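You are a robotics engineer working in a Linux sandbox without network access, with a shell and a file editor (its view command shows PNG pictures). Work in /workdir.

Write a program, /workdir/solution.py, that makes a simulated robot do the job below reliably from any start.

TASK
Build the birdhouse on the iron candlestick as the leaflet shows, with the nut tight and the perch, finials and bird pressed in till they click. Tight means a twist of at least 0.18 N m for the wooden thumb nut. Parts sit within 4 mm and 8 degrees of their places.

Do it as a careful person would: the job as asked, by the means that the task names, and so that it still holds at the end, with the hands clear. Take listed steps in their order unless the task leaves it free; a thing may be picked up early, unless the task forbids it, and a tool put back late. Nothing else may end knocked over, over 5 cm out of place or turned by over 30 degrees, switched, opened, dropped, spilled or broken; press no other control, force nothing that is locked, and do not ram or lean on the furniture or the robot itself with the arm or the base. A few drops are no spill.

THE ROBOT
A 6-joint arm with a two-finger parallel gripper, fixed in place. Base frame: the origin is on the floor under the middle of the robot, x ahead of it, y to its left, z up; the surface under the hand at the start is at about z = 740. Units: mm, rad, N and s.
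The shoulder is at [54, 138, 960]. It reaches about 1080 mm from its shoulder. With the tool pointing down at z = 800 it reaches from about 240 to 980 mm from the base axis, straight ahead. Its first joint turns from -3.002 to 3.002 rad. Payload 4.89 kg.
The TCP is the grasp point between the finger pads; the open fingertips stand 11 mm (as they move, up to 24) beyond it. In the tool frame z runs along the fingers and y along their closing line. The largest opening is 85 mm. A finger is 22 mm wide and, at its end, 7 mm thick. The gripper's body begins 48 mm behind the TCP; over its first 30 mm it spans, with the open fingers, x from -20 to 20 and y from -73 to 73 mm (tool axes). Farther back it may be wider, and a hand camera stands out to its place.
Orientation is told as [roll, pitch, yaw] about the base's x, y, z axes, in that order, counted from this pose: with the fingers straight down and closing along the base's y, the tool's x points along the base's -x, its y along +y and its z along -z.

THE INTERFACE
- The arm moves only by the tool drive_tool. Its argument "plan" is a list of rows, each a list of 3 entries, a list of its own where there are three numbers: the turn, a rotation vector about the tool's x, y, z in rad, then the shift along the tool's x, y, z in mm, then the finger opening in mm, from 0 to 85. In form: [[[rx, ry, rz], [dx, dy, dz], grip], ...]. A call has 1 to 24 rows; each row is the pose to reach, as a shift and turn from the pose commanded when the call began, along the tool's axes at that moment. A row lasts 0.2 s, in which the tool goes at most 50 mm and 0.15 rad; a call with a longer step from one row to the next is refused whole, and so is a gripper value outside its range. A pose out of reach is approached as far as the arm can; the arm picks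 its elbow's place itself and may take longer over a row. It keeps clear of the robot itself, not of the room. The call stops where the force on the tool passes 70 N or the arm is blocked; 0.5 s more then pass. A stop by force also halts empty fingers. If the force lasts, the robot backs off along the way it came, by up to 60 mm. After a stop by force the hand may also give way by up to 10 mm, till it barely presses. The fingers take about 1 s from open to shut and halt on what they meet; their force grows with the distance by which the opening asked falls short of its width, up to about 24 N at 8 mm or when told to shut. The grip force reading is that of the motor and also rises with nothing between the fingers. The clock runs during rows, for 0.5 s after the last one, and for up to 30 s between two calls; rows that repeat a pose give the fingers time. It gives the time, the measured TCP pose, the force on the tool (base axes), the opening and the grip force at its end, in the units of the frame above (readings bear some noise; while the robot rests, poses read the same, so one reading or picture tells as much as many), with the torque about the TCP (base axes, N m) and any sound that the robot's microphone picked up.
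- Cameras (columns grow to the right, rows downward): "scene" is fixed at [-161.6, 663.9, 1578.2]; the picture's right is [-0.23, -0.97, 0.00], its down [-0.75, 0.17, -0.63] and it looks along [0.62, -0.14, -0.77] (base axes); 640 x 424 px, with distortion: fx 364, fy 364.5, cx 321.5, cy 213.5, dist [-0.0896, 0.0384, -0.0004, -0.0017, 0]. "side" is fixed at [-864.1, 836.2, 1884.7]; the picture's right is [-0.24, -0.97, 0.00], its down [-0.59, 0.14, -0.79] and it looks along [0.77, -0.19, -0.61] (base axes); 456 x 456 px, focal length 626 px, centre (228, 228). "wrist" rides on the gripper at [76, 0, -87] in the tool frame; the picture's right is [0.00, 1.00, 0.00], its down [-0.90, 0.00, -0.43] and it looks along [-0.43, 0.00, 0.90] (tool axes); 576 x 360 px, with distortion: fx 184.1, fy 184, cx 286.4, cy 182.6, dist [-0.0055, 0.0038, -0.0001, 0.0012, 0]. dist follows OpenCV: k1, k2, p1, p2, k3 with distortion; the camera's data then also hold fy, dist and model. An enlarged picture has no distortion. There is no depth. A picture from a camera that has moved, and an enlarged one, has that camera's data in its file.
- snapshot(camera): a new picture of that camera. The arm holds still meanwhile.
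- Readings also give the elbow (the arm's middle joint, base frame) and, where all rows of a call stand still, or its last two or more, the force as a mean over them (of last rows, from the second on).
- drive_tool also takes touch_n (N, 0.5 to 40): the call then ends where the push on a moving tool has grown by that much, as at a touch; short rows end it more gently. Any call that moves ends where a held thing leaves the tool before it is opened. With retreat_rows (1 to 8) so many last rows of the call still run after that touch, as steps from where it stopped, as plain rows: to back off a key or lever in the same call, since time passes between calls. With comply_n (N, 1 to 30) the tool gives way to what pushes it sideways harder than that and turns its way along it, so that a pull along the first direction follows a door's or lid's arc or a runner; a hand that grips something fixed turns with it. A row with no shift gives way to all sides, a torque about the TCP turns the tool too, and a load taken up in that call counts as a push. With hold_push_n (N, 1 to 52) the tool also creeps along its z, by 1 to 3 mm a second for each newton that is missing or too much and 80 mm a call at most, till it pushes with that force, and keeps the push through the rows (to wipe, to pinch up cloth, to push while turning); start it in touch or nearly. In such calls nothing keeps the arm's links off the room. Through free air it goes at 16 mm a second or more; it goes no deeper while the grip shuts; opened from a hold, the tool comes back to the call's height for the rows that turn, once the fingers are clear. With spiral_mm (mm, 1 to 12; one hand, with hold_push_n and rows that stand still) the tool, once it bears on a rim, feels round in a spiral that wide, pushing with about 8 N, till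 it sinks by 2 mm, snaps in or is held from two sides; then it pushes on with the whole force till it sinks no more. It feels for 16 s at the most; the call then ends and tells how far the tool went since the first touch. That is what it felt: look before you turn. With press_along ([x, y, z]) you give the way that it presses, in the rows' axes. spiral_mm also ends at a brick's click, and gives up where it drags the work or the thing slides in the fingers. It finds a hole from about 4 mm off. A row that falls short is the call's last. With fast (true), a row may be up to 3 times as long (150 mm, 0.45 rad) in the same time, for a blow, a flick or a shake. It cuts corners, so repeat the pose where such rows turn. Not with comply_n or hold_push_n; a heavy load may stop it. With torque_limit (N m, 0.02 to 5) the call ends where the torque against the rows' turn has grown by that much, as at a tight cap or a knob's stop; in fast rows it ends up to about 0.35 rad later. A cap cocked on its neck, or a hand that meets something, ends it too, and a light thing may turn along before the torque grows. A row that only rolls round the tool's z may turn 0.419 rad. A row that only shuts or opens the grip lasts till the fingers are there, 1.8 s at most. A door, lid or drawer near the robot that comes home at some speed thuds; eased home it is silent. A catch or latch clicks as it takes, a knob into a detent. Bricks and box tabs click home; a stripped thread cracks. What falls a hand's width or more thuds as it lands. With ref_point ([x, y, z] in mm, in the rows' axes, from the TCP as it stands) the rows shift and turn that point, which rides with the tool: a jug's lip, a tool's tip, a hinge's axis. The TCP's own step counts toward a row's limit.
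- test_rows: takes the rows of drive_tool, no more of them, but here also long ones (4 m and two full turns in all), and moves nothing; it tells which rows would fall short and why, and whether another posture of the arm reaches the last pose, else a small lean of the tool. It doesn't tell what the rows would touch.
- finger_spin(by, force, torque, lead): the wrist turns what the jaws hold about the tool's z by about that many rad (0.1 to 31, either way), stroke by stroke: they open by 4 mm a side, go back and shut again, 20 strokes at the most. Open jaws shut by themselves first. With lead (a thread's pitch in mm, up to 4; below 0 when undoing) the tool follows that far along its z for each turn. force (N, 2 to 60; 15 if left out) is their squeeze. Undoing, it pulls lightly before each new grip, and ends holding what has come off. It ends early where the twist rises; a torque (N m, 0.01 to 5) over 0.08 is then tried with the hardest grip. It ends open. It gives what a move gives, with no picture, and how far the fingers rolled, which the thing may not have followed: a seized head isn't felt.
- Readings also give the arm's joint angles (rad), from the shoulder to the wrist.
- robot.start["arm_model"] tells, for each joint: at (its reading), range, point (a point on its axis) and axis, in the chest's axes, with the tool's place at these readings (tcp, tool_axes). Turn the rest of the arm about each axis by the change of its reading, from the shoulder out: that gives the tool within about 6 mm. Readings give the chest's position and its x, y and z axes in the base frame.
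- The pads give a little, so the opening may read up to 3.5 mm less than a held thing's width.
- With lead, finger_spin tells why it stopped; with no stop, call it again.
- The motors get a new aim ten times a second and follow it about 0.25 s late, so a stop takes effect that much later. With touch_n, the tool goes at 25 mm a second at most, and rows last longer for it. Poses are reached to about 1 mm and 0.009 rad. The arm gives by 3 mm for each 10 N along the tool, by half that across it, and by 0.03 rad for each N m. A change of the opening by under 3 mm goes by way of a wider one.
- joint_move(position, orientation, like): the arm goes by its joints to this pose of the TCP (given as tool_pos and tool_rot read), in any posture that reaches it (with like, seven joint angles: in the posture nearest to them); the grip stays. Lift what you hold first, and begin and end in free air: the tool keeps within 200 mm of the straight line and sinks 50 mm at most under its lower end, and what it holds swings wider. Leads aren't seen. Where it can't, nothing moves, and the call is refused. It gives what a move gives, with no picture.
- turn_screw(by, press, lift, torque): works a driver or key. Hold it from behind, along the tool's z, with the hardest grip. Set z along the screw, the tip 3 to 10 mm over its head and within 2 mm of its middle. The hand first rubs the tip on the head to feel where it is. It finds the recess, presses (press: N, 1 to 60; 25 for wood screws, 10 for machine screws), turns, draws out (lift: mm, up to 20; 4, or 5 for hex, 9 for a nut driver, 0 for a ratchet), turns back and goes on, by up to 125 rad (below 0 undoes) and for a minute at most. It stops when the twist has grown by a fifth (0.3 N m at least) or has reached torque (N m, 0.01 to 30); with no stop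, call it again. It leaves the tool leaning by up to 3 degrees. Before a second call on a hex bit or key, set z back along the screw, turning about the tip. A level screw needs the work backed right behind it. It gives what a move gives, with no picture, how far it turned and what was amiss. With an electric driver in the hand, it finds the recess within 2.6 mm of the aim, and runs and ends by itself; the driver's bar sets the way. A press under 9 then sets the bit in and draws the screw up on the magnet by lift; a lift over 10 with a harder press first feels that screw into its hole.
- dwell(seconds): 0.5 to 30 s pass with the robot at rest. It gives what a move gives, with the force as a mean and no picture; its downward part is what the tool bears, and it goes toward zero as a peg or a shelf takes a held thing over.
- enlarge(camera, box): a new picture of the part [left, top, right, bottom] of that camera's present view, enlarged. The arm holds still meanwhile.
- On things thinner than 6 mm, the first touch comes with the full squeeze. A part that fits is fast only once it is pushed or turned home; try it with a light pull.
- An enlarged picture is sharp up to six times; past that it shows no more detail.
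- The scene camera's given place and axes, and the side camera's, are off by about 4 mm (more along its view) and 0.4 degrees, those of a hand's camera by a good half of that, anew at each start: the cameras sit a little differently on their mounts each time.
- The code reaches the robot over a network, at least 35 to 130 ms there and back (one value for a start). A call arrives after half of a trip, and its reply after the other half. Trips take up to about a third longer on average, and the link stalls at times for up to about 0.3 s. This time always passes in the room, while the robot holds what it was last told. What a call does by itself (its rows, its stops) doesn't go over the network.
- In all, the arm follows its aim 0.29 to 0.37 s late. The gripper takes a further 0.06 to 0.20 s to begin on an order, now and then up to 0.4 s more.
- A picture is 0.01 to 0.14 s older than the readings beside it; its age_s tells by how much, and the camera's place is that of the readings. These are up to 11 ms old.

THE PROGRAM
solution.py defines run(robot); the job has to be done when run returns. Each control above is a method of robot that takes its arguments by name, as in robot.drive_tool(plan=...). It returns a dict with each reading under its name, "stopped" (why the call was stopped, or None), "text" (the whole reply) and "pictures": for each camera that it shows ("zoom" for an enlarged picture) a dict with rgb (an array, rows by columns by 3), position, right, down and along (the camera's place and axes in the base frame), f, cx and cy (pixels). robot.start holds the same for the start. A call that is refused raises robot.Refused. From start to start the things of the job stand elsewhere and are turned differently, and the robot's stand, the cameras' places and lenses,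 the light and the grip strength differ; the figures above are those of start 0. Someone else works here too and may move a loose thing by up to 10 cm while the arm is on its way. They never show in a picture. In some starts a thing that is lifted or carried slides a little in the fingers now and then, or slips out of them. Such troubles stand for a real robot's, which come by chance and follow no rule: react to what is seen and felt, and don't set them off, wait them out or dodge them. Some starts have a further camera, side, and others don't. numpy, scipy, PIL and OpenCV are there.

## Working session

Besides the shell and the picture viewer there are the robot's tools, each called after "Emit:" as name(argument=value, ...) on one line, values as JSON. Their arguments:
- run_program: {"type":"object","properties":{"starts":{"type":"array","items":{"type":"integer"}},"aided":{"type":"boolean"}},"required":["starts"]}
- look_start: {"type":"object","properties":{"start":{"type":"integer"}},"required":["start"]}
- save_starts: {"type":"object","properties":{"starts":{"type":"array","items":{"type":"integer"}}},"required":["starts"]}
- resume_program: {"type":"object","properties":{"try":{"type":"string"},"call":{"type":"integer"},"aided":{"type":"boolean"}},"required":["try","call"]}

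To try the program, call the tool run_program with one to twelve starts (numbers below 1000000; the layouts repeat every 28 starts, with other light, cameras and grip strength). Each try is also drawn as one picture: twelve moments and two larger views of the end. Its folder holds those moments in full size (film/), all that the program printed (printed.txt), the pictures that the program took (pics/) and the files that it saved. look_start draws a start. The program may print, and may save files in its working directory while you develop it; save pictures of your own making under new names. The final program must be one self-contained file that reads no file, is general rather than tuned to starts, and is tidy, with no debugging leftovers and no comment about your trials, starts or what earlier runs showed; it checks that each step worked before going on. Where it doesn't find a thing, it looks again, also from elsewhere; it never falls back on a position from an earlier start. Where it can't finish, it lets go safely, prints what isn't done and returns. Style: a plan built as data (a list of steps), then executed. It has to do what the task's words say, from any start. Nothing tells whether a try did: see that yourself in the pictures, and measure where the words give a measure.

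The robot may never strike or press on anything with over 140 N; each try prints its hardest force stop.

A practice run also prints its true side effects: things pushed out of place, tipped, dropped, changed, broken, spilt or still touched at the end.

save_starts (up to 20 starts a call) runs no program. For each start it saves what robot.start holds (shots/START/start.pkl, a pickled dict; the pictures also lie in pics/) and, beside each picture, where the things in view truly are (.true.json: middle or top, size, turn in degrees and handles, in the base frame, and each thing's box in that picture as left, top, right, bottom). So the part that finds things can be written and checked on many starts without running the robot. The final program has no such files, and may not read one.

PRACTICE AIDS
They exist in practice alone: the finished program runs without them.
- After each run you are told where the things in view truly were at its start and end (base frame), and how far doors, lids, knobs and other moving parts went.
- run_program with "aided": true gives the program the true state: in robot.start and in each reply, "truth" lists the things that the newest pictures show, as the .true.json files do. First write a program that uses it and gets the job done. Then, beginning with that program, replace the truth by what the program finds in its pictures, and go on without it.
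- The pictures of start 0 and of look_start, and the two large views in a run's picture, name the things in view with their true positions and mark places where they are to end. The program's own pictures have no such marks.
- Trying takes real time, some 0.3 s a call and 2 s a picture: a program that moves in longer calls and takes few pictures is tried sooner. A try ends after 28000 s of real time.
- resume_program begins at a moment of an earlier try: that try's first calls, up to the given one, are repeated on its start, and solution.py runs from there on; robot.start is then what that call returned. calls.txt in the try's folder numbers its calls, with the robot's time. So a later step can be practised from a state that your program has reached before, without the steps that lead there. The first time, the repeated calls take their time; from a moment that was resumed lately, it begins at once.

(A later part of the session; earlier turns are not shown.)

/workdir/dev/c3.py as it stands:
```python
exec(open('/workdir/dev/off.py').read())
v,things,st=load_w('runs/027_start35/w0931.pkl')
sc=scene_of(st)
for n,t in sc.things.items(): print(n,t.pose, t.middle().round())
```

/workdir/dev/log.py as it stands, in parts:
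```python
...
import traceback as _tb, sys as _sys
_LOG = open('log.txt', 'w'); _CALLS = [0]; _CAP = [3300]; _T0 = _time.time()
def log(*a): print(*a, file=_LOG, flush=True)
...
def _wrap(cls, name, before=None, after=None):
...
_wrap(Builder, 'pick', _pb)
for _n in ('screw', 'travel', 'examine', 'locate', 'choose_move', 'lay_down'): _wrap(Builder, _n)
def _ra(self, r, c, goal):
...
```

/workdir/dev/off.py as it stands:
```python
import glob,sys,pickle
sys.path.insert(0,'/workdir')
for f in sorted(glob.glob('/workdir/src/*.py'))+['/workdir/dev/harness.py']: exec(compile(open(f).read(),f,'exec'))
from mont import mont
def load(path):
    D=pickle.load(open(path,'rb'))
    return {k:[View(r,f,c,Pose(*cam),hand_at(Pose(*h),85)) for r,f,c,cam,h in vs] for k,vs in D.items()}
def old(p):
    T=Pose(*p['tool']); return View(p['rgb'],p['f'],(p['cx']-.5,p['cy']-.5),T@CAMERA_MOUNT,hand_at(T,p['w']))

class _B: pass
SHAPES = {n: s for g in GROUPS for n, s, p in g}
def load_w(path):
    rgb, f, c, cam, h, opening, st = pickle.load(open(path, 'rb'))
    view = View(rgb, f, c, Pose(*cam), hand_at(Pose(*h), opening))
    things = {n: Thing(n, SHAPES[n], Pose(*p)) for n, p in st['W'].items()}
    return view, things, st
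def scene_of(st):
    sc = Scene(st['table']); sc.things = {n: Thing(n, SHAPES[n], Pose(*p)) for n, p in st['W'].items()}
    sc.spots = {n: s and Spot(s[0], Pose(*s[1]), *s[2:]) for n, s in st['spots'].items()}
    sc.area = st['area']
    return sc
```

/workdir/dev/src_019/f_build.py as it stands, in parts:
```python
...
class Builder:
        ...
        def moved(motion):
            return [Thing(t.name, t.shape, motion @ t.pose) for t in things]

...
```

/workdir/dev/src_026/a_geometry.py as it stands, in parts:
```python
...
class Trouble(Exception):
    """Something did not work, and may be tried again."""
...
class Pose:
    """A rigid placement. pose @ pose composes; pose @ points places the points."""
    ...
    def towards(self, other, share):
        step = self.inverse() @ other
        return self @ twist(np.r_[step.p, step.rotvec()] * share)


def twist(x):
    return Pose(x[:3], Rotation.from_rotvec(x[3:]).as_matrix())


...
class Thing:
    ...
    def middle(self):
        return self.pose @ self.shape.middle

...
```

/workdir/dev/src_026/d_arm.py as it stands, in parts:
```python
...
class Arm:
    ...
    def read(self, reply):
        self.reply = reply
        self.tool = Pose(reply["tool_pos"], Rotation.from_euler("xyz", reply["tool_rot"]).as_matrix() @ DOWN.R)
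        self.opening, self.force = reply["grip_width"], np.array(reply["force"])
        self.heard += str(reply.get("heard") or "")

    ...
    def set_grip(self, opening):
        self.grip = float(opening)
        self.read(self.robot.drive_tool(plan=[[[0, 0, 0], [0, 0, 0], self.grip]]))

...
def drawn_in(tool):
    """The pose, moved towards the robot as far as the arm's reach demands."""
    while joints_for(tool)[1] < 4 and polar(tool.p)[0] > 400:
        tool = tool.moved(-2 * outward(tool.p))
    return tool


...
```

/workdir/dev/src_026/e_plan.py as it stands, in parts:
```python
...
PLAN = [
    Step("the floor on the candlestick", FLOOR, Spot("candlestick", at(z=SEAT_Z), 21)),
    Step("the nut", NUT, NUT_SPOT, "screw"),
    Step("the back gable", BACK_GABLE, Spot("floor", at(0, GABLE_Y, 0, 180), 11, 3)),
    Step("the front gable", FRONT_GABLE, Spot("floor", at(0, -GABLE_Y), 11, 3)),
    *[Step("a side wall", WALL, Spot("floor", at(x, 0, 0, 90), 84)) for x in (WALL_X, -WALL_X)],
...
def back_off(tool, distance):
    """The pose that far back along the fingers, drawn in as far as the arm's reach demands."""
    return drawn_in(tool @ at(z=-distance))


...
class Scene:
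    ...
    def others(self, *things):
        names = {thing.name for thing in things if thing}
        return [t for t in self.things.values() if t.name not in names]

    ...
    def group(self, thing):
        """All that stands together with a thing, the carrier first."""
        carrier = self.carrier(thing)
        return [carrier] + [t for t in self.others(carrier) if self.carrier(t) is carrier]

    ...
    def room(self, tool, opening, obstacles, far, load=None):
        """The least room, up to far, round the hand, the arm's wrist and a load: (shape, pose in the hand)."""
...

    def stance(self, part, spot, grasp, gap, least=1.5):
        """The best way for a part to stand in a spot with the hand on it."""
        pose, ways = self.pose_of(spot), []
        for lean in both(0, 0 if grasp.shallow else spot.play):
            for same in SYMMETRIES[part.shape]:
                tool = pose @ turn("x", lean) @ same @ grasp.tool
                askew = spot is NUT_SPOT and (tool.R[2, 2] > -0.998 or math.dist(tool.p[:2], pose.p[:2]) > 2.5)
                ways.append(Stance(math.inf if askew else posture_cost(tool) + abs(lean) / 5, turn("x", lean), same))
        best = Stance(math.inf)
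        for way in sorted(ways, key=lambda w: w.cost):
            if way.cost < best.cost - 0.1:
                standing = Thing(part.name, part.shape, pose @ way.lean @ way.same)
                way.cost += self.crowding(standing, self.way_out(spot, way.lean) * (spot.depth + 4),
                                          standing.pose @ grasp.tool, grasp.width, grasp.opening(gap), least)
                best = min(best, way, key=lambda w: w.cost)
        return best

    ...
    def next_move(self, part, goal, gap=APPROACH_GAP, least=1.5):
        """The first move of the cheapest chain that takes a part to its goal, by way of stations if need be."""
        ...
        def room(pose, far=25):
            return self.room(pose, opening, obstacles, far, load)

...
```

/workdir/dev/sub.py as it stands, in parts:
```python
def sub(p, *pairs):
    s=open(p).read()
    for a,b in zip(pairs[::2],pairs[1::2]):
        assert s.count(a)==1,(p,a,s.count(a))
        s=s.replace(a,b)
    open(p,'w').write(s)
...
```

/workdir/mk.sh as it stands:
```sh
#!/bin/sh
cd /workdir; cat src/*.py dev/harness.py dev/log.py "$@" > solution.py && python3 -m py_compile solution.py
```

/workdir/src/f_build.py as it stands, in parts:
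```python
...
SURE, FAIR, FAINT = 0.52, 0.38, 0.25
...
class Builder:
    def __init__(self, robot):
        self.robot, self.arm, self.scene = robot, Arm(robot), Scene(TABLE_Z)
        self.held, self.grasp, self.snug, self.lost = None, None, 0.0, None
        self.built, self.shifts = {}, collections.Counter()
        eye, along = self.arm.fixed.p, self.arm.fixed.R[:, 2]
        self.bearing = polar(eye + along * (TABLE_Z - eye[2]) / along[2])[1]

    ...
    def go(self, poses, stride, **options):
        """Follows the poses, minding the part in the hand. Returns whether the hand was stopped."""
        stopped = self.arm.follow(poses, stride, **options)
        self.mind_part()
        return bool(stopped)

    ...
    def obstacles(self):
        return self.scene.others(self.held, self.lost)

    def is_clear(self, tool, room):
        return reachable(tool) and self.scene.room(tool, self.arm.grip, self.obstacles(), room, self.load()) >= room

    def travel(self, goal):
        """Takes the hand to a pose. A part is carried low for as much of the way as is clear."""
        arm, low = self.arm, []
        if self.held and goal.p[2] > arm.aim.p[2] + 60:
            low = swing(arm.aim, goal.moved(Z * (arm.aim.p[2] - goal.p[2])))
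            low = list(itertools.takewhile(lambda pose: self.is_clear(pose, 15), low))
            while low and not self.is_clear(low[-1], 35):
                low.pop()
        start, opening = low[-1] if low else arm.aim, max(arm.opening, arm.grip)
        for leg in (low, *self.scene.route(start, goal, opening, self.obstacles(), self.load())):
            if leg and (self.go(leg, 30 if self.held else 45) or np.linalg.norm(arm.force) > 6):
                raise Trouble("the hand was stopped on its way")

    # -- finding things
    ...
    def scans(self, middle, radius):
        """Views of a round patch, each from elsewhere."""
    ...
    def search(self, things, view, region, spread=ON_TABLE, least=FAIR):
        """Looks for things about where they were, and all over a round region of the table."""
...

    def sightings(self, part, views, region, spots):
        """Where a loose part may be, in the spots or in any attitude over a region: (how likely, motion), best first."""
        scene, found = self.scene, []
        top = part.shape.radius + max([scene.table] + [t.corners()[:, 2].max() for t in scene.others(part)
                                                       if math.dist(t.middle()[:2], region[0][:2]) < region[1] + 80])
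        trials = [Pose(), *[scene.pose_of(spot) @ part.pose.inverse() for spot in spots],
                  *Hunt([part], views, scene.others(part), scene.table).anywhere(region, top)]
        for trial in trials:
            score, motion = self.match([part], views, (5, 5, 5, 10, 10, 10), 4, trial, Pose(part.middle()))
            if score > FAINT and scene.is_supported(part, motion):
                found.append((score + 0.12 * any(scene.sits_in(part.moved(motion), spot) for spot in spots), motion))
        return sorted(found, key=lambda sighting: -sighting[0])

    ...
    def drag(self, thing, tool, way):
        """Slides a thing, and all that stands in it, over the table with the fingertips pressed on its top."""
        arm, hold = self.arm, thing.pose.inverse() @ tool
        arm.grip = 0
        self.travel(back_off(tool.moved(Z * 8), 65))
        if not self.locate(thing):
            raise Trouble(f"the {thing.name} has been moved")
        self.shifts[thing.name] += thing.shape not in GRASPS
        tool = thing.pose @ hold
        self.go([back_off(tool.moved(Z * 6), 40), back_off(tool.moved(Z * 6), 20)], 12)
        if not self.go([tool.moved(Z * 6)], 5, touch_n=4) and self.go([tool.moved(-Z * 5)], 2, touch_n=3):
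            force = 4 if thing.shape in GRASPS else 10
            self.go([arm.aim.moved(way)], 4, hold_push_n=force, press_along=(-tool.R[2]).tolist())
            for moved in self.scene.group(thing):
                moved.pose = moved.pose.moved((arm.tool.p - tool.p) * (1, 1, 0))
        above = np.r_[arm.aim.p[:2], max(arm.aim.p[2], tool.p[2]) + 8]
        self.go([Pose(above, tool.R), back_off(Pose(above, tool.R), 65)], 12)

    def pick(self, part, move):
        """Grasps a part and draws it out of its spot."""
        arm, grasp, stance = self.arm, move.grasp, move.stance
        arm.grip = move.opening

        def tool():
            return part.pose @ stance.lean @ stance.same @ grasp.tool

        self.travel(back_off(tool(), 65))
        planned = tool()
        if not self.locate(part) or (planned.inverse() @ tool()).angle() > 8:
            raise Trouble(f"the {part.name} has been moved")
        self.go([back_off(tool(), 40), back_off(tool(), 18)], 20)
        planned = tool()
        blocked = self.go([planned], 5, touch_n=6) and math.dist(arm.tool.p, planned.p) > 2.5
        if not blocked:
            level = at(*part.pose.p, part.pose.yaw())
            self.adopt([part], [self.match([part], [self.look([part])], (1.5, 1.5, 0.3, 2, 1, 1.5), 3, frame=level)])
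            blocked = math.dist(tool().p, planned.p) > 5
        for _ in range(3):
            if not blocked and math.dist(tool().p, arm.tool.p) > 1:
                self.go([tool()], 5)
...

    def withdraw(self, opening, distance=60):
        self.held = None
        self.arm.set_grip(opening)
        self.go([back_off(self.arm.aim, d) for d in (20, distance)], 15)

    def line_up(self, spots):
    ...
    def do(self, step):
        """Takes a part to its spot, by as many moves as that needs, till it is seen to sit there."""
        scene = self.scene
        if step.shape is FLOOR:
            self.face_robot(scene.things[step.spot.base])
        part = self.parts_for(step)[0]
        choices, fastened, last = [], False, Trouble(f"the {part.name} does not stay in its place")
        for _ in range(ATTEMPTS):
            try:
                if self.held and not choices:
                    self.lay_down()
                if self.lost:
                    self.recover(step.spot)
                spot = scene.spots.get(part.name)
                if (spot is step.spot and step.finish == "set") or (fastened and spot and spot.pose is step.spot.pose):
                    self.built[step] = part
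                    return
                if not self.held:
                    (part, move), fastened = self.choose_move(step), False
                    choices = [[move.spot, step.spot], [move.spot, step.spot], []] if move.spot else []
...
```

View /workdir/runs/027_start35/film.png

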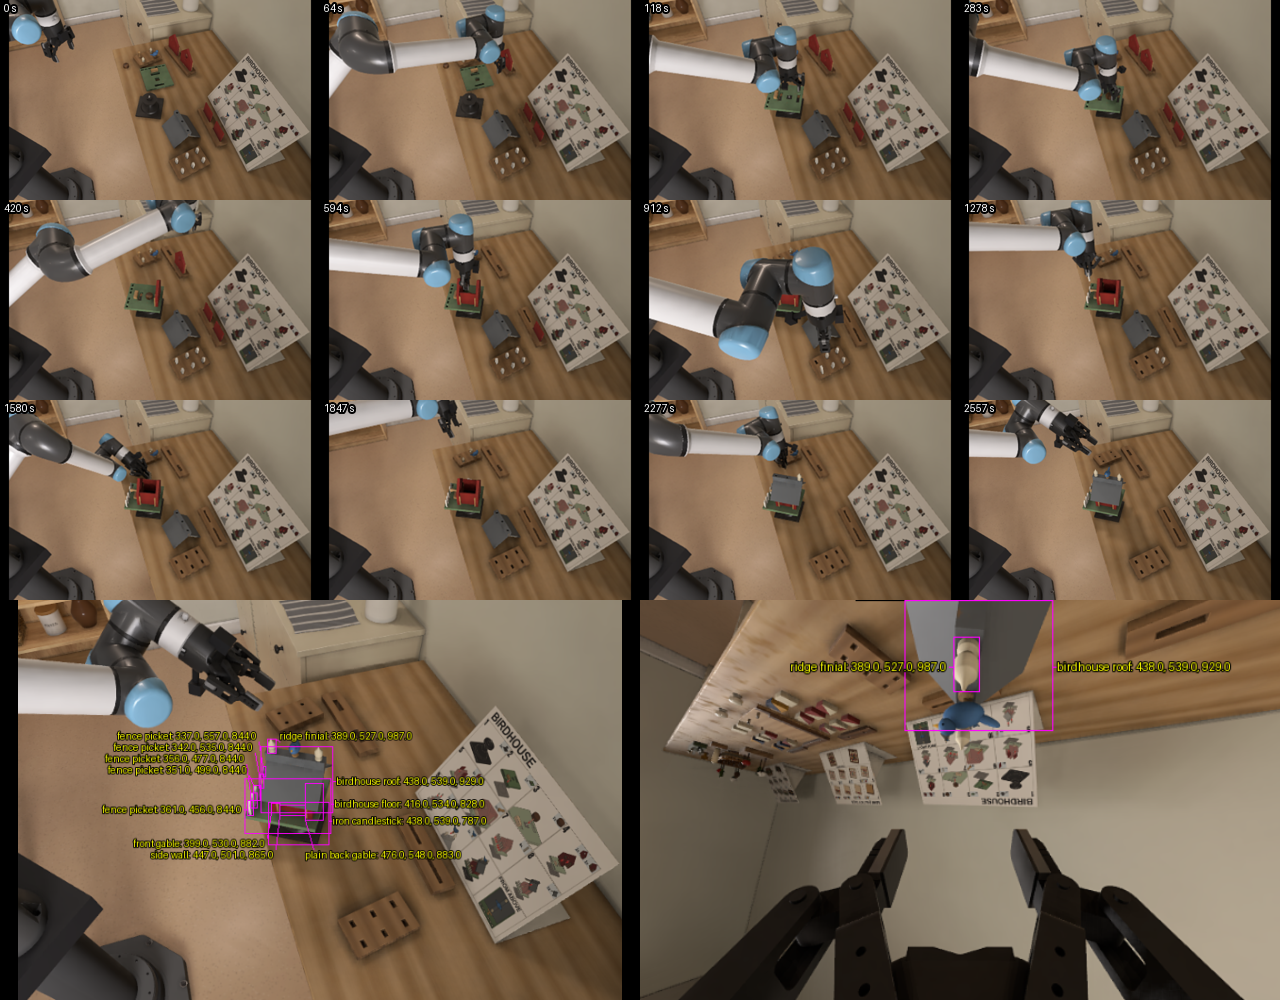

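```bash
cd /workdir && cat >> dev/c3.py <<'E'
part=sc.things['picket 1']
m=sc.next_move(part, PLAN[12].spot)
tool=part.pose@m.stance.lean@m.stance.same@m.grasp.tool
for d in (0,20,40,65):
    p=back_off(tool,d); print(d,p.p.round(), {t.name: round(sc.room(p,m.opening,[t],25),1) for t in sc.others() if sc.room(p,m.opening,[t],25)<sc.room(p,m.opening,[],25)})
E
python3 dev/c3.py | tail -4
```

```text
finial 2 <[247.4  906.82 762.14] [ -0.02  -0.01 -31.45]> [247. 907. 774.]
bird <[288.34 881.77 762.15] [-0.01  0.02 58.55]> [286. 878. 777.]
nut <[433.23 550.65 826.69] [ -0.25   0.03 -70.53]> [433. 551. 835.]
candlestick <[433.44 550.75 740.21] [  0.08   0.05 -70.87]> [433. 551. 788.]Traceback (most recent call last):
  File "/workdir/dev/c3.py", line 7, in <module>
    tool=part.pose@m.stance.lean@m.stance.same@m.grasp.tool
                   ^^^^^^^^
AttributeError: 'NoneType' object has no attribute 'stance'
```

```bash
cd /workdir && python3 - <<'E'
s=open('dev/c3.py').read()
s=s.replace("m=sc.next_move","part.pose=part.pose@twist(np.r_[-0.7,-1.4,-0.3,np.radians([-.7,-.1,-19.2])])@twist(np.r_[-.4,.7,-.1,np.radians([.8,.2,-2.8])])\nprint(part.pose)\nm=sc.next_move").replace("for n,t in sc.things.items(): print(n,t.pose, t.middle().round())","")
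open('dev/c3.py','w').write(s)
E
python3 dev/c3.py | tail -5
```

```text
<[325.71 714.04 743.31] [89.97 -0.03 89.52]>
0 [372. 714. 763.] {}
20 [388. 712. 773.] {'floor': np.float64(7.3), 'picket 1': np.float64(7.7)}
40 [400. 701. 784.] {'back gable': np.float64(15.4), 'floor': np.float64(-6.1), 'picket 1': np.float64(17.4)}
65 [414. 688. 797.] {'back gable': np.float64(4.9), 'wall 1': np.float64(16.7), 'floor': np.float64(-12.4)}
```

```bash
cd /workdir && cat > /tmp/e.py <<'E'
exec(open('dev/sub.py').read())
sub('src/e_plan.py','''    def stance(self, part, spot, grasp, gap, least=1.5):''','''    def retreat(self, tool, opening, obstacles):
        """The hand's way back from a grasp: along the fingers, then on like that or upwards, as there is room."""
        first = back_off(tool, 20)
        enough = min(4, self.room(first, opening, obstacles, 5) - 1)
        for back, up in (65, 0), (50, 15), (35, 30), (20, 45), (20, 20):
            way = [first.towards(drawn_in(back_off(tool, back).moved(Z * up)), share) for share in (0, 1 / 3, 2 / 3, 1)]
            if all(self.room(pose, opening, obstacles, 5) >= enough for pose in way[1:]):
                return way
        return [first]

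    def stance(self, part, spot, grasp, gap, least=1.5):''')
sub('src/f_build.py','''        self.held, self.grasp, self.snug, self.lost = None, None, 0.0, None
''','''        self.held, self.grasp, self.snug, self.lost, self.bump = None, None, 0.0, None, None
''','''            if leg and (self.go(leg, 30 if self.held else 45) or np.linalg.norm(arm.force) > 6):
                raise Trouble("the hand was stopped on its way")
''','''            way, guard = [arm.aim, *leg], {} if all(self.is_clear(pose, 6) for pose in leg) else {"touch_n": 8}
            if leg and (self.go(leg, 30 if self.held else 45, **guard) or np.linalg.norm(arm.force) > 6):
                self.bump, done = arm.tool.p, np.argmin([math.dist(pose.p, arm.tool.p) for pose in way])
                self.go(way[:max(1, done)][:-3:-1], 12)
                raise Trouble("the hand was stopped on its way")
''','''    def sightings(self, part''','''    def look_round(self):
        """After the hand has met something: makes sure of where the things round that place are."""
        scene, place, self.bump = self.scene, np.r_[self.bump[:2], self.scene.table + 30], None
        view = next(self.scans(place, 220), None)
        for carrier in {scene.carrier(thing) for thing in self.obstacles() if view}:
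            if math.dist(carrier.middle(), place) < carrier.shape.radius + 200:
                self.search(scene.group(carrier), view, (carrier.middle(), carrier.shape.radius + 120), least=SURE)

    def sightings(self, part''','''        self.travel(back_off(tool.moved(Z * 8), 65))
''','''        self.travel(self.scene.retreat(tool.moved(Z * 6), 1, self.obstacles())[-1])
''','''        self.go([back_off(tool.moved(Z * 6), 40), back_off(tool.moved(Z * 6), 20)], 12)
''','''        self.go(self.scene.retreat(tool.moved(Z * 6), 1, self.obstacles())[::-1], 12)
''','''        above = np.r_[arm.aim.p[:2], max(arm.aim.p[2], tool.p[2]) + 8]
        self.go([Pose(above, tool.R), back_off(Pose(above, tool.R), 65)], 12)
''','''        above = Pose(np.r_[arm.aim.p[:2], max(arm.aim.p[2], tool.p[2]) + 8], tool.R)
        self.go([above, *self.scene.retreat(above, 1, self.obstacles())], 12)
''','''        self.travel(back_off(tool(), 65))
''','''        self.travel(self.scene.retreat(tool(), move.opening, self.obstacles())[-1])
''','''        self.go([back_off(tool(), 40), back_off(tool(), 18)], 20)
''','''        self.go(self.scene.retreat(tool(), move.opening, self.obstacles())[-2::-1], 20)
''','''    def withdraw(self, opening, distance=60):
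        self.held = None
        self.arm.set_grip(opening)
        self.go([back_off(self.arm.aim, d) for d in (20, distance)], 15)
''','''    def withdraw(self, opening):
        self.held = None
        self.arm.set_grip(opening)
        self.go(self.scene.retreat(self.arm.aim, opening, self.obstacles()), 20)
''','''            try:
                if self.held and not choices:
''','''            try:
                if self.bump is not None:
                    self.look_round()
                if self.held and not choices:
''')
sub('dev/log.py',"for _n in ('screw', 'travel', 'examine', 'locate', 'choose_move', 'lay_down'): _wrap(Builder, _n)","""for _n in ('screw', 'travel', 'examine', 'locate', 'choose_move', 'lay_down', 'look_round'): _wrap(Builder, _n)
_ta = take_aim
def take_aim(view, things):
    q = _ta(view, things); log('  aim %.2f' % q); return q""")
E
python3 /tmp/e.py; cat >> dev/c3.py <<'E'
print([p.p.round() for p in sc.retreat(tool,m.opening,sc.others())])
E
python3 dev/c3.py | tail -1; cat dev/x3.py
```

```text
[array([388., 712., 773.]), array([388., 712., 780.]), array([388., 712., 787.]), array([388., 712., 793.])]


# ---- practice only: let parts go on purpose, to exercise the recovery
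_ARMED = {}
_follow = Arm.follow
def _chaos(self, waypoints, stride=45.0, **options):
    b = _B[0]
    if not (b.held and 'left' in _ARMED) or options:
        return _follow(self, waypoints, stride, **options)
    poses = [self.aim]
    for goal in waypoints:
        start = poses[-1]; n = max(1, math.ceil(math.dist(start.p, goal.p) / stride))
        poses += [start.towards(goal, (k + 1) / n) for k in range(n)]
    run_ = np.cumsum([math.dist(a.p, c.p) for a, c in zip(poses, poses[1:])])
    if run_[-1] < _ARMED['left']:
        _ARMED['left'] -= run_[-1]
        return _follow(self, waypoints, stride)
    k = int(np.searchsorted(run_, _ARMED.pop('left')))
    if k: _follow(self, poses[1:k + 1], stride)
    self.grip = min(85, self.opening + (6 if b.grasp.slotted else 12))
    _follow(self, poses[k + 1:k + 3] + [poses[min(k + 2, len(poses) - 1)]] * 2, stride)
    t = f'LET GO {b.held.name} at {(self.tool.p - Z * 740).round()}'; log(t); print(f'#{_CALLS[0]}', t)
    self.reply = dict(self.reply, stopped='the held thing left the tool')
    return 'left'
Arm.follow = _chaos
_wrap(Builder, 'set', lambda *a: _ARMED.clear()); _wrap(Builder, 'screw', lambda *a: _ARMED.clear())
def run(robot):
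    rng = np.random.default_rng(int(abs(np.sum(robot.start['pictures']['scene']['position'])) * 10) + SEED)
    b = Builder(Spy(robot)); failed = set()
    try:
        b.get_ready()
        for k, p in CHAOS:
            step = PLAN[k]
            if failed & {0} or (k in (4, 6, 13, 14, 16) and failed & {2, 3}) or (k > 13 and 13 in failed):
                if k in (1, 13): continue
                step = Step('home', step.shape, replace(HOMES[b.parts_for(step)[0].name])); PLAN.append(step); p = 1
            _ARMED.clear(); t0 = _time.time(); dropped = rng.random() < p
            if dropped: _ARMED['left'] = rng.uniform(24, 60) if rng.random() < 0.45 or step.label == 'home' else rng.uniform(100, 480)
            try:
                b.do(step)
                if dropped: print(f'#{_CALLS[0]} DONE', k, 'real %.0f' % (_time.time() - t0))
            except (Trouble, Failure) as e:
                print(f'#{_CALLS[0]} FAILED', k, e); failed.add(k)
                if b.held: b.lay_down()
                b.built[step] = b.lost or b.parts_for(step)[0]; b.lost = None
        b.stand_clear()
    except Exception: print(_tb.format_exc()[-500:])
    print('calls', _CALLS[0], 'real %.0f' % (_time.time() - _T0))
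SEED = 2; _CAP[0] = 4000
CHAOS = [(0, .05), (1, .05), (2, .1), (3, .1), (4, .2), (5, .25), (6, .2), *[(k, .55) for k in range(7, 13)], (13, .05), (14, .25), (15, .25), (16, 1)]
import cProfile as _cp
_run3 = run
def run(robot):
    if int(abs(np.sum(robot.start['pictures']['scene']['position'])) * 10) % 3: return _run3(robot)
    p = _cp.Profile(); p.runcall(_run3, robot); p.dump_stats('prof.out')
```

```bash
cd /workdir && sed -i 's/_CAP = \[3300\]/_CAP = [5400]/' dev/log.py && ./mk.sh && ls; ls *.png dev/*.png 2>/dev/null | head -30; ls runs | head -30
```

```text
__pycache__
dev
mk.sh
mont.py
pics
runs
shots
solution.py
src
start0
002_start1
003_start0
004_start0
005_start0
006_start0
007_start0
008_start0
009_start0
010_start0
011_start0
012_start0
013_start0
014_start0
015_start0
016_start0
016_start1
016_start2
016_start3
016_start4
016_start5
017_start1
017_start10
017_start7
018_start1
018_start2
018_start3
019_start1
019_start2
019_start3
019_start5
```

Emit:
run_program(starts=[30,31,32,33,35,38,39,40,41,56])

```text
start 30: the program ran to its end; ended at 1144 s after 655 calls; force stops 0; side effects: none; picture: runs/028_start30/film.png
truly, at the start (base frame, mm): iron candlestick middle [633.0, 570.0, 787.0], turned -56.0 degrees; birdhouse floor middle [389.0, 611.0, 753.0], turned 31.0 degrees; plain back gable middle [420.0, 838.0, 815.0], turned -42.0 degrees; front gable middle [527.0, 741.0, 816.0], turned -42.0 degrees; side wall middle [769.0, 459.0, 784.0], turned -44.0 degrees; side wall middle [847.0, 384.0, 784.0], turned -44.0 degrees; birdhouse roof middle [610.0, 322.0, 786.0], turned 144.0 degrees; fence picket middle [686.0, 163.0, 773.0], turned -23.0 degrees; fence picket middle [706.0, 209.0, 773.0], turned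 -23.0 degrees; fence picket middle [726.0, 255.0, 773.0], turned -23.0 degrees; fence picket middle [730.0, 145.0, 773.0], turned -23.0 degrees; fence picket middle [750.0, 190.0, 773.0], turned -23.0 degrees; fence picket middle [770.0, 236.0, 773.0], turned -23.0 degrees; wooden thumb nut middle [481.0, 486.0, 749.0], turned -117.0 degrees; pine perch middle [236.0, 738.0, 777.0], turned -31.0 degrees; ridge finial middle [277.0, 807.0, 774.0], turned -31.0 degrees
truly, at the end (base frame, mm): iron candlestick middle [633.0, 570.0, 787.0], turned -56.0 degrees; birdhouse floor middle [614.0, 557.0, 828.0], turned -56.0 degrees; plain back gable middle [665.0, 592.0, 882.0], turned 124.0 degrees; front gable middle [600.0, 547.0, 882.0], turned -56.0 degrees; side wall middle [656.0, 537.0, 865.0], turned 34.0 degrees; side wall middle [611.0, 603.0, 865.0], turned 34.0 degrees; birdhouse roof middle [632.0, 570.0, 929.0], turned 125.0 degrees; fence picket middle [566.0, 501.0, 844.0], turned -56.0 degrees; fence picket middle [544.0, 533.0, 844.0], turned 124.0 degrees; fence picket middle [531.0, 551.0, 844.0], turned 124.0 degrees; fence picket middle [578.0, 483.0, 844.0], turned -56.0 degrees; fence picket middle [590.0, 465.0, 844.0], turned -56.0 degrees; fence picket middle [520.0, 569.0, 844.0], turned 124.0 degrees; wooden thumb nut middle [633.0, 570.0, 836.0], turned -91.0 degrees; pine perch middle [581.0, 534.0, 867.0], turned -56.0 degrees; ridge finial middle [591.0, 541.0, 986.0], turned -85.0 degrees
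The birdhouse is built.
calls 655 real 1752

start 31: the program ran to its end; ended at 1450 s after 834 calls; force stops 0; side effects: none; picture: runs/028_start31/film.png
truly, at the start (base frame, mm): iron candlestick middle [470.0, 623.0, 787.0], turned -134.0 degrees; birdhouse floor middle [241.0, 640.0, 753.0], turned -53.0 degrees; plain back gable middle [366.0, 923.0, 815.0], turned -20.0 degrees; front gable middle [501.0, 874.0, 816.0], turned -20.0 degrees; side wall middle [652.0, 560.0, 784.0], turned -54.0 degrees; side wall middle [715.0, 472.0, 784.0], turned -54.0 degrees; birdhouse roof middle [522.0, 390.0, 786.0], turned -154.0 degrees; fence picket middle [585.0, 260.0, 773.0], turned -40.0 degrees; fence picket middle [617.0, 298.0, 773.0], turned -40.0 degrees; fence picket middle [649.0, 337.0, 773.0], turned -40.0 degrees; fence picket middle [622.0, 229.0, 773.0], turned -40.0 degrees; fence picket middle [654.0, 268.0, 773.0], turned -40.0 degrees; fence picket middle [686.0, 306.0, 773.0], turned -40.0 degrees; wooden thumb nut middle [354.0, 421.0, 749.0], turned -8.0 degrees; pine perch middle [166.0, 844.0, 777.0], turned -38.0 degrees; ridge finial middle [214.0, 907.0, 774.0], turned -38.0 degrees
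truly, at the end (base frame, mm): iron candlestick middle [469.0, 623.0, 787.0], turned -134.0 degrees; birdhouse floor middle [454.0, 607.0, 828.0], turned -44.0 degrees; plain back gable middle [497.0, 651.0, 882.0], turned 136.0 degrees; front gable middle [442.0, 594.0, 882.0], turned -44.0 degrees; side wall middle [441.0, 651.0, 865.0], turned 46.0 degrees; side wall middle [499.0, 596.0, 865.0], turned 46.0 degrees; birdhouse roof middle [470.0, 623.0, 929.0], turned 136.0 degrees; fence picket middle [418.0, 542.0, 844.0], turned -44.0 degrees; fence picket middle [434.0, 527.0, 844.0], turned -43.0 degrees; fence picket middle [359.0, 599.0, 844.0], turned -44.0 degrees; fence picket middle [391.0, 569.0, 844.0], turned 136.0 degrees; fence picket middle [375.0, 584.0, 844.0], turned 137.0 degrees; fence picket middle [450.0, 512.0, 844.0], turned -44.0 degrees; wooden thumb nut middle [469.0, 623.0, 836.0], turned -23.0 degrees; pine perch middle [427.0, 578.0, 867.0], turned -44.0 degrees; ridge finial middle [435.0, 587.0, 986.0], turned -44.0 degrees
#464 travel Trouble the picket 4 slipped out
#492 found picket 4 at [611. 343. 743.] up [-0.  1.  0.] in None
#567 found picket 4 at [292. 710. 743.] up [ 0. -1.  0.] in None
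#687 set Trouble the roof does not go in
The birdhouse is built.
calls 834 real 2268

start 32: the program ran to its end; ended at 1162 s after 673 calls; force stops 0; side effects: none; picture: runs/028_start32/film.png
truly, at the start (base frame, mm): iron candlestick middle [543.0, 617.0, 787.0], turned -58.0 degrees; birdhouse floor middle [281.0, 634.0, 753.0], turned 135.0 degrees; plain back gable middle [279.0, 884.0, 815.0], turned -41.0 degrees; front gable middle [388.0, 791.0, 816.0], turned -41.0 degrees; side wall middle [685.0, 521.0, 784.0], turned -36.0 degrees; side wall middle [772.0, 457.0, 784.0], turned -36.0 degrees; birdhouse roof middle [594.0, 391.0, 786.0], turned -9.0 degrees; fence picket middle [670.0, 281.0, 773.0], turned -47.0 degrees; fence picket middle [707.0, 315.0, 773.0], turned -47.0 degrees; fence picket middle [743.0, 349.0, 773.0], turned -47.0 degrees; fence picket middle [702.0, 246.0, 773.0], turned -47.0 degrees; fence picket middle [739.0, 280.0, 773.0], turned -47.0 degrees; fence picket middle [776.0, 314.0, 773.0], turned -47.0 degrees; wooden thumb nut middle [462.0, 308.0, 749.0], turned 6.0 degrees; pine perch middle [95.0, 768.0, 777.0], turned -65.0 degrees; ridge finial middle [168.0, 803.0, 774.0], turned -65.0 degrees
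truly, at the end (base frame, mm): iron candlestick middle [543.0, 617.0, 787.0], turned -58.0 degrees; birdhouse floor middle [524.0, 605.0, 828.0], turned -59.0 degrees; plain back gable middle [577.0, 637.0, 882.0], turned 122.0 degrees; front gable middle [509.0, 596.0, 882.0], turned -58.0 degrees; side wall middle [564.0, 583.0, 865.0], turned 32.0 degrees; side wall middle [522.0, 651.0, 865.0], turned 32.0 degrees; birdhouse roof middle [543.0, 616.0, 929.0], turned -59.0 degrees; fence picket middle [472.0, 552.0, 844.0], turned -59.0 degrees; fence picket middle [484.0, 533.0, 844.0], turned -58.0 degrees; fence picket middle [495.0, 514.0, 844.0], turned -59.0 degrees; fence picket middle [453.0, 584.0, 844.0], turned 121.0 degrees; fence picket middle [441.0, 603.0, 844.0], turned 121.0 degrees; fence picket middle [430.0, 621.0, 844.0], turned 121.0 degrees; wooden thumb nut middle [543.0, 617.0, 836.0], turned 56.0 degrees; pine perch middle [490.0, 584.0, 867.0], turned -58.0 degrees; ridge finial middle [500.0, 590.0, 986.0], turned -89.0 degrees
The birdhouse is built.
calls 673 real 1806

start 33: the program ran to its end; ended at 1266 s after 706 calls; force stops 0; side effects: none; picture: runs/028_start33/film.png
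truly, at the start (base frame, mm): iron candlestick middle [475.0, 669.0, 787.0], turned -45.0 degrees; birdhouse floor middle [321.0, 766.0, 753.0], turned -140.0 degrees; plain back gable middle [368.0, 934.0, 815.0], turned -44.0 degrees; front gable middle [471.0, 833.0, 816.0], turned -44.0 degrees; side wall middle [648.0, 687.0, 784.0], turned -39.0 degrees; side wall middle [733.0, 620.0, 784.0], turned -39.0 degrees; birdhouse roof middle [582.0, 520.0, 786.0], turned 133.0 degrees; fence picket middle [602.0, 354.0, 773.0], turned -54.0 degrees; fence picket middle [643.0, 384.0, 773.0], turned -54.0 degrees; fence picket middle [683.0, 413.0, 773.0], turned -54.0 degrees; fence picket middle [631.0, 315.0, 773.0], turned -54.0 degrees; fence picket middle [671.0, 345.0, 773.0], turned -54.0 degrees; fence picket middle [711.0, 375.0, 773.0], turned -54.0 degrees; wooden thumb nut middle [184.0, 709.0, 749.0], turned 51.0 degrees; pine perch middle [108.0, 875.0, 777.0], turned -76.0 degrees; ridge finial middle [185.0, 895.0, 774.0], turned -76.0 degrees
truly, at the end (base frame, mm): iron candlestick middle [475.0, 669.0, 787.0], turned -45.0 degrees; birdhouse floor middle [459.0, 653.0, 828.0], turned -45.0 degrees; plain back gable middle [503.0, 697.0, 882.0], turned 136.0 degrees; front gable middle [448.0, 641.0, 882.0], turned -45.0 degrees; side wall middle [505.0, 641.0, 865.0], turned 46.0 degrees; side wall middle [447.0, 697.0, 865.0], turned -134.0 degrees; birdhouse roof middle [475.0, 669.0, 929.0], turned 135.0 degrees; fence picket middle [423.0, 588.0, 844.0], turned -45.0 degrees; fence picket middle [438.0, 573.0, 844.0], turned -45.0 degrees; fence picket middle [454.0, 558.0, 844.0], turned -43.0 degrees; fence picket middle [396.0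, 616.0, 844.0], turned 135.0 degrees; fence picket middle [380.0, 631.0, 844.0], turned 136.0 degrees; fence picket middle [364.0, 646.0, 844.0], turned 137.0 degrees; wooden thumb nut middle [475.0, 669.0, 836.0], turned -12.0 degrees; pine perch middle [431.0, 624.0, 867.0], turned -45.0 degrees; ridge finial middle [440.0, 633.0, 986.0], turned -74.0 degrees
The birdhouse is built.
calls 706 real 1899

start 35: the program ran to its end; ended at 1268 s after 699 calls; force stops 0; side effects: none; picture: runs/028_start35/film.png
truly, at the start (base frame, mm): iron candlestick middle [433.0, 551.0, 787.0], turned 19.0 degrees; birdhouse floor middle [366.0, 749.0, 753.0], turned -137.0 degrees; plain back gable middle [365.0, 983.0, 815.0], turned -36.0 degrees; front gable middle [482.0, 898.0, 816.0], turned -36.0 degrees; side wall middle [708.0, 622.0, 784.0], turned -45.0 degrees; side wall middle [784.0, 545.0, 784.0], turned -45.0 degrees; birdhouse roof middle [627.0, 495.0, 786.0], turned -128.0 degrees; fence picket middle [672.0, 344.0, 773.0], turned -36.0 degrees; fence picket middle [702.0, 384.0, 773.0], turned -36.0 degrees; fence picket middle [731.0, 424.0, 773.0], turned -36.0 degrees; fence picket middle [711.0, 315.0, 773.0], turned -36.0 degrees; fence picket middle [740.0, 356.0, 773.0], turned -36.0 degrees; fence picket middle [770.0, 396.0, 773.0], turned -36.0 degrees; wooden thumb nut middle [166.0, 748.0, 749.0], turned -42.0 degrees; pine perch middle [206.0, 839.0, 777.0], turned -32.0 degrees; ridge finial middle [247.0, 907.0, 774.0], turned -32.0 degrees
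truly, at the end (base frame, mm): iron candlestick middle [432.0, 550.0, 787.0], turned 17.0 degrees; birdhouse floor middle [411.0, 544.0, 828.0], turned -73.0 degrees; plain back gable middle [471.0, 562.0, 882.0], turned 107.0 degrees; front gable middle [395.0, 539.0, 882.0], turned -73.0 degrees; side wall middle [445.0, 513.0, 865.0], turned 17.0 degrees; side wall middle [422.0, 589.0, 865.0], turned 17.0 degrees; birdhouse roof middle [433.0, 551.0, 929.0], turned -73.0 degrees; fence picket middle [348.0, 505.0, 844.0], turned -74.0 degrees; fence picket middle [354.0, 485.0, 844.0], turned -73.0 degrees; fence picket middle [360.0, 463.0, 844.0], turned 107.0 degrees; fence picket middle [337.0, 542.0, 844.0], turned 107.0 degrees; fence picket middle [331.0, 563.0, 844.0], turned 107.0 degrees; fence picket middle [325.0, 584.0, 844.0], turned 108.0 degrees; wooden thumb nut middle [432.0, 550.0, 836.0], turned -86.0 degrees; pine perch middle [373.0, 532.0, 867.0], turned 107.0 degrees; ridge finial middle [385.0, 536.0, 986.0], turned -42.0 degrees
#92 drag gable rack [-25. -34.]
The birdhouse is built.
calls 699 real 2029

start 38: the program ran to its end; ended at 1209 s after 720 calls; force stops 0; side effects: none; picture: runs/028_start38/film.png
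truly, at the start (base frame, mm): iron candlestick middle [606.0, 618.0, 787.0], turned -76.0 degrees; birdhouse floor middle [344.0, 593.0, 753.0], turned -63.0 degrees; plain back gable middle [389.0, 893.0, 815.0], turned -26.0 degrees; front gable middle [518.0, 831.0, 816.0], turned -26.0 degrees; side wall middle [762.0, 556.0, 784.0], turned -46.0 degrees; side wall middle [836.0, 478.0, 784.0], turned -46.0 degrees; birdhouse roof middle [542.0, 334.0, 786.0], turned -45.0 degrees; fence picket middle [626.0, 208.0, 773.0], turned -42.0 degrees; fence picket middle [660.0, 245.0, 773.0], turned -42.0 degrees; fence picket middle [694.0, 282.0, 773.0], turned -42.0 degrees; fence picket middle [662.0, 175.0, 773.0], turned -42.0 degrees; fence picket middle [695.0, 212.0, 773.0], turned -42.0 degrees; fence picket middle [729.0, 249.0, 773.0], turned -42.0 degrees; wooden thumb nut middle [531.0, 482.0, 749.0], turned 120.0 degrees; pine perch middle [181.0, 709.0, 777.0], turned -40.0 degrees; ridge finial middle [232.0, 771.0, 774.0], turned -40.0 degrees
truly, at the end (base frame, mm): iron candlestick middle [606.0, 618.0, 787.0], turned -77.0 degrees; birdhouse floor middle [584.0, 613.0, 828.0], turned -77.0 degrees; plain back gable middle [645.0, 627.0, 882.0], turned 103.0 degrees; front gable middle [568.0, 609.0, 882.0], turned -77.0 degrees; side wall middle [616.0, 579.0, 865.0], turned 13.0 degrees; side wall middle [598.0, 657.0, 865.0], turned 13.0 degrees; birdhouse roof middle [607.0, 618.0, 929.0], turned -77.0 degrees; fence picket middle [519.0, 578.0, 844.0], turned 103.0 degrees; fence picket middle [524.0, 556.0, 844.0], turned -76.0 degrees; fence picket middle [529.0, 535.0, 844.0], turned -76.0 degrees; fence picket middle [510.0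, 615.0, 844.0], turned 103.0 degrees; fence picket middle [505.0, 636.0, 844.0], turned 104.0 degrees; fence picket middle [500.0, 658.0, 844.0], turned 104.0 degrees; wooden thumb nut middle [606.0, 618.0, 836.0], turned 133.0 degrees; pine perch middle [545.0, 604.0, 867.0], turned -77.0 degrees; ridge finial middle [559.0, 607.0, 986.0], turned -110.0 degrees
#103 drag gable rack [-18. -38.]
The birdhouse is built.
calls 720 real 1858

start 39: the program ran to its end; ended at 1352 s after 811 calls; force stops 0; side effects: none; picture: runs/028_start39/film.png
truly, at the start (base frame, mm): iron candlestick middle [542.0, 590.0, 787.0], turned 125.0 degrees; birdhouse floor middle [296.0, 679.0, 753.0], turned -67.0 degrees; plain back gable middle [319.0, 926.0, 815.0], turned -52.0 degrees; front gable middle [407.0, 812.0, 816.0], turned -52.0 degrees; side wall middle [723.0, 518.0, 784.0], turned -52.0 degrees; side wall middle [790.0, 434.0, 784.0], turned -52.0 degrees; birdhouse roof middle [542.0, 347.0, 786.0], turned -127.0 degrees; fence picket middle [669.0, 171.0, 773.0], turned -8.0 degrees; fence picket middle [675.0, 221.0, 773.0], turned -8.0 degrees; fence picket middle [682.0, 270.0, 773.0], turned -8.0 degrees; fence picket middle [716.0, 165.0, 773.0], turned -8.0 degrees; fence picket middle [723.0, 214.0, 773.0], turned -8.0 degrees; fence picket middle [730.0, 264.0, 773.0], turned -8.0 degrees; wooden thumb nut middle [364.0, 529.0, 749.0], turned 29.0 degrees; pine perch middle [130.0, 800.0, 777.0], turned -47.0 degrees; ridge finial middle [189.0, 854.0, 774.0], turned -47.0 degrees
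truly, at the end (base frame, mm): iron candlestick middle [542.0, 589.0, 787.0], turned 126.0 degrees; birdhouse floor middle [524.0, 575.0, 828.0], turned -54.0 degrees; plain back gable middle [574.0, 612.0, 882.0], turned 126.0 degrees; front gable middle [510.0, 565.0, 882.0], turned -54.0 degrees; side wall middle [566.0, 557.0, 865.0], turned 36.0 degrees; side wall middle [519.0, 621.0, 865.0], turned 36.0 degrees; birdhouse roof middle [542.0, 589.0, 929.0], turned -54.0 degrees; fence picket middle [477.0, 518.0, 844.0], turned -54.0 degrees; fence picket middle [455.0, 549.0, 844.0], turned 126.0 degrees; fence picket middle [441.0, 567.0, 844.0], turned 126.0 degrees; fence picket middle [489.0, 500.0, 844.0], turned -54.0 degrees; fence picket middle [502.0, 482.0, 844.0], turned -54.0 degrees; fence picket middle [429.0, 584.0, 844.0], turned 126.0 degrees; wooden thumb nut middle [542.0, 589.0, 836.0], turned 4.0 degrees; pine perch middle [491.0, 552.0, 867.0], turned 126.0 degrees; ridge finial middle [502.0, 559.0, 986.0], turned -114.0 degrees
#438 travel Trouble the picket 3 slipped out
#465 found picket 3 at [682. 106. 743.] up [ 0.  1. -0.] in None
The birdhouse is built.
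calls 811 real 2138

start 40: the program ran to its end; ended at 1520 s after 873 calls; force stops 0; side effects: none; picture: runs/028_start40/film.png
truly, at the start (base frame, mm): iron candlestick middle [566.0, 632.0, 787.0], turned -145.0 degrees; birdhouse floor middle [291.0, 574.0, 753.0], turned 76.0 degrees; plain back gable middle [328.0, 863.0, 815.0], turned -33.0 degrees; front gable middle [450.0, 786.0, 816.0], turned -33.0 degrees; side wall middle [687.0, 509.0, 784.0], turned -40.0 degrees; side wall middle [769.0, 439.0, 784.0], turned -40.0 degrees; birdhouse roof middle [580.0, 363.0, 786.0], turned 167.0 degrees; fence picket middle [709.0, 208.0, 773.0], turned -16.0 degrees; fence picket middle [722.0, 256.0, 773.0], turned -16.0 degrees; fence picket middle [736.0, 304.0, 773.0], turned -16.0 degrees; fence picket middle [755.0, 194.0, 773.0], turned -16.0 degrees; fence picket middle [768.0, 243.0, 773.0], turned -16.0 degrees; fence picket middle [782.0, 291.0, 773.0], turned -16.0 degrees; wooden thumb nut middle [478.0, 451.0, 749.0], turned -74.0 degrees; pine perch middle [139.0, 761.0, 777.0], turned -55.0 degrees; ridge finial middle [204.0, 806.0, 774.0], turned -55.0 degrees
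truly, at the end (base frame, mm): iron candlestick middle [566.0, 632.0, 787.0], turned -145.0 degrees; birdhouse floor middle [548.0, 619.0, 828.0], turned -55.0 degrees; plain back gable middle [599.0, 655.0, 883.0], turned 125.0 degrees; front gable middle [534.0, 609.0, 882.0], turned -55.0 degrees; side wall middle [590.0, 600.0, 865.0], turned 35.0 degrees; side wall middle [543.0, 665.0, 865.0], turned 35.0 degrees; birdhouse roof middle [567.0, 633.0, 929.0], turned 125.0 degrees; fence picket middle [501.0, 562.0, 844.0], turned 125.0 degrees; fence picket middle [479.0, 593.0, 844.0], turned 125.0 degrees; fence picket middle [466.0, 611.0, 844.0], turned 126.0 degrees; fence picket middle [513.0, 544.0, 844.0], turned -55.0 degrees; fence picket middle [526.0, 526.0, 844.0], turned -56.0 degrees; fence picket middle [453.0, 629.0, 844.0], turned 125.0 degrees; wooden thumb nut middle [566.0, 632.0, 836.0], turned -62.0 degrees; pine perch middle [515.0, 596.0, 867.0], turned -55.0 degrees; ridge finial middle [526.0, 604.0, 986.0], turned -118.0 degrees
#46 travel Trouble the floor slipped out
#73 found floor at [603. 596. 797.] up [ 0.77  0.   -0.64] in None
#128 found floor at [321. 613. 816.] up [-1. -0.  0.] in None
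#426 travel Trouble the picket 6 slipped out
#455 found picket 6 at [676. 339. 743.] up [-0.  1. -0.] in None
#507 found picket 6 at [318. 630. 766.] up [-0. -0.  1.] in None
The birdhouse is built.
calls 873 real 2254

start 41: the program ran to its end; ended at 1222 s after 693 calls; force stops 0; side effects: none; picture: runs/028_start41/film.png
truly, at the start (base frame, mm): iron candlestick middle [588.0, 650.0, 787.0], turned -174.0 degrees; birdhouse floor middle [340.0, 670.0, 753.0], turned -136.0 degrees; plain back gable middle [411.0, 922.0, 815.0], turned -55.0 degrees; front gable middle [494.0, 804.0, 816.0], turned -55.0 degrees; side wall middle [760.0, 555.0, 784.0], turned -51.0 degrees; side wall middle [828.0, 472.0, 784.0], turned -51.0 degrees; birdhouse roof middle [571.0, 340.0, 786.0], turned 121.0 degrees; fence picket middle [712.0, 270.0, 773.0], turned -47.0 degrees; fence picket middle [748.0, 304.0, 773.0], turned -47.0 degrees; fence picket middle [785.0, 338.0, 773.0], turned -47.0 degrees; fence picket middle [745.0, 235.0, 773.0], turned -47.0 degrees; fence picket middle [781.0, 269.0, 773.0], turned -47.0 degrees; fence picket middle [818.0, 303.0, 773.0], turned -47.0 degrees; wooden thumb nut middle [188.0, 646.0, 749.0], turned -73.0 degrees; pine perch middle [203.0, 839.0, 777.0], turned -70.0 degrees; ridge finial middle [278.0, 865.0, 774.0], turned -70.0 degrees
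truly, at the end (base frame, mm): iron candlestick middle [589.0, 651.0, 787.0], turned -174.0 degrees; birdhouse floor middle [566.0, 648.0, 828.0], turned -84.0 degrees; plain back gable middle [628.0, 655.0, 882.0], turned 96.0 degrees; front gable middle [549.0, 646.0, 883.0], turned -84.0 degrees; side wall middle [594.0, 611.0, 865.0], turned 6.0 degrees; side wall middle [585.0, 690.0, 865.0], turned 6.0 degrees; birdhouse roof middle [588.0, 651.0, 929.0], turned 96.0 degrees; fence picket middle [498.0, 621.0, 844.0], turned -84.0 degrees; fence picket middle [500.0, 600.0, 844.0], turned -83.0 degrees; fence picket middle [502.0, 578.0, 844.0], turned 97.0 degrees; fence picket middle [493.0, 660.0, 844.0], turned 96.0 degrees; fence picket middle [491.0, 682.0, 844.0], turned 97.0 degrees; fence picket middle [489.0, 703.0, 844.0], turned 96.0 degrees; wooden thumb nut middle [589.0, 651.0, 836.0], turned -79.0 degrees; pine perch middle [526.0, 644.0, 867.0], turned 120.0 degrees; ridge finial middle [538.0, 645.0, 987.0], turned -114.0 degrees
The birdhouse is built.
calls 693 real 1874

start 56: the program ran to its end; ended at 3640 s after 2074 calls; force stops 0; side effects: none; picture: runs/028_start56/film.png
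truly, at the start (base frame, mm): iron candlestick middle [453.0, 491.0, 787.0], turned -29.0 degrees; birdhouse floor middle [267.0, 565.0, 753.0], turned -39.0 degrees; plain back gable middle [273.0, 825.0, 815.0], turned -49.0 degrees; front gable middle [367.0, 716.0, 816.0], turned -49.0 degrees; side wall middle [606.0, 518.0, 784.0], turned -41.0 degrees; side wall middle [688.0, 448.0, 784.0], turned -41.0 degrees; birdhouse roof middle [501.0, 308.0, 786.0], turned -132.0 degrees; fence picket middle [688.0, 313.0, 773.0], turned -42.0 degrees; fence picket middle [722.0, 350.0, 773.0], turned -42.0 degrees; fence picket middle [756.0, 387.0, 773.0], turned -42.0 degrees; fence picket middle [724.0, 281.0, 773.0], turned -42.0 degrees; fence picket middle [757.0, 317.0, 773.0], turned -42.0 degrees; fence picket middle [791.0, 354.0, 773.0], turned -42.0 degrees; wooden thumb nut middle [498.0, 632.0, 749.0], turned -141.0 degrees; pine perch middle [103.0, 710.0, 777.0], turned -72.0 degrees; ridge finial middle [179.0, 735.0, 774.0], turned -72.0 degrees
truly, at the end (base frame, mm): iron candlestick middle [448.0, 483.0, 787.0], turned -28.0 degrees; birdhouse floor middle [467.0, 472.0, 828.0], turned 62.0 degrees; plain back gable middle [413.0, 502.0, 882.0], turned -119.0 degrees; front gable middle [590.0, 412.0, 748.0], turned 51.0 degrees; side wall middle [466.0, 519.0, 865.0], turned -28.0 degrees; side wall middle [428.0, 447.0, 865.0], turned -31.0 degrees; birdhouse roof middle [495.0, 301.0, 786.0], turned -126.0 degrees; fence picket middle [688.0, 313.0, 773.0], turned -42.0 degrees; fence picket middle [722.0, 350.0, 773.0], turned -42.0 degrees; fence picket middle [756.0, 387.0, 773.0], turned -42.0 degrees; fence picket middle [724.0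, 281.0, 773.0], turned -42.0 degrees; fence picket middle [757.0, 317.0, 773.0], turned -42.0 degrees; fence picket middle [791.0, 354.0, 773.0], turned -42.0 degrees; wooden thumb nut middle [448.0, 483.0, 836.0], turned -144.0 degrees; pine perch middle [300.0, 595.0, 747.0], turned 82.0 degrees; ridge finial middle [180.0, 734.0, 774.0], turned -72.0 degrees
#44 travel Trouble the floor slipped out
#71 found floor at [296. 586. 754.] up [-0.  0.  1.] in None
#113 set Trouble the floor does not go in
#128 examine Trouble the floor cannot be made out in the fingers
#143 examine Trouble the floor cannot be made out in the fingers
#176 found floor at [280. 585. 754.] up [ 0. -0.  1.] in None
#465 click Trouble the perch does not click
#516 click Trouble the perch does not click
#595 click Trouble the perch does not click
#639 click Trouble the perch does not click
#661 set Trouble the perch does not go in
#696 found perch at [284. 585. 748.] up [ 1.   -0.    0.05] in None
#767 click Trouble the perch does not click
#811 click Trouble the perch does not click
#857 found perch at [300. 595. 748.] up [1.   0.   0.05] in None
#935 click Trouble the perch does not click
#986 click Trouble the perch does not click
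#1044 found perch at [299. 595. 748.] up [1.   0.   0.05] in None
#1122 click Trouble the perch does not click
#1173 click Trouble the perch does not click
#1231 found perch at [299. 595. 748.] up [1.   0.   0.05] in None
#1286 click Trouble the perch does not click
#1337 click Trouble the perch does not click
#1394 found perch at [300. 595. 748.] up [1.   0.   0.05] in None
#1476 click Trouble the perch does not click
#1527 click Trouble the perch does not click
#1584 found perch at [300. 595. 748.] up [ 1.   -0.    0.05] in None
#1662 click Trouble the perch does not click
#1713 click Trouble the perch does not click
#1771 found perch at [300. 595. 748.] up [1.   0.   0.05] in None
#1829 click Trouble the perch does not click
#1880 click Trouble the perch does not click
#1929 found perch at [300. 595. 748.] up [1.   0.   0.05] in None
#1984 click Trouble the perch does not click
#2035 click Trouble the perch does not click
Stopped: the perch does not click.
Not done: the perch, a picket, a picket, a picket, a picket, a picket, a picket, the roof, a finial, a finial, the bird.
calls 2074 real 4779
```

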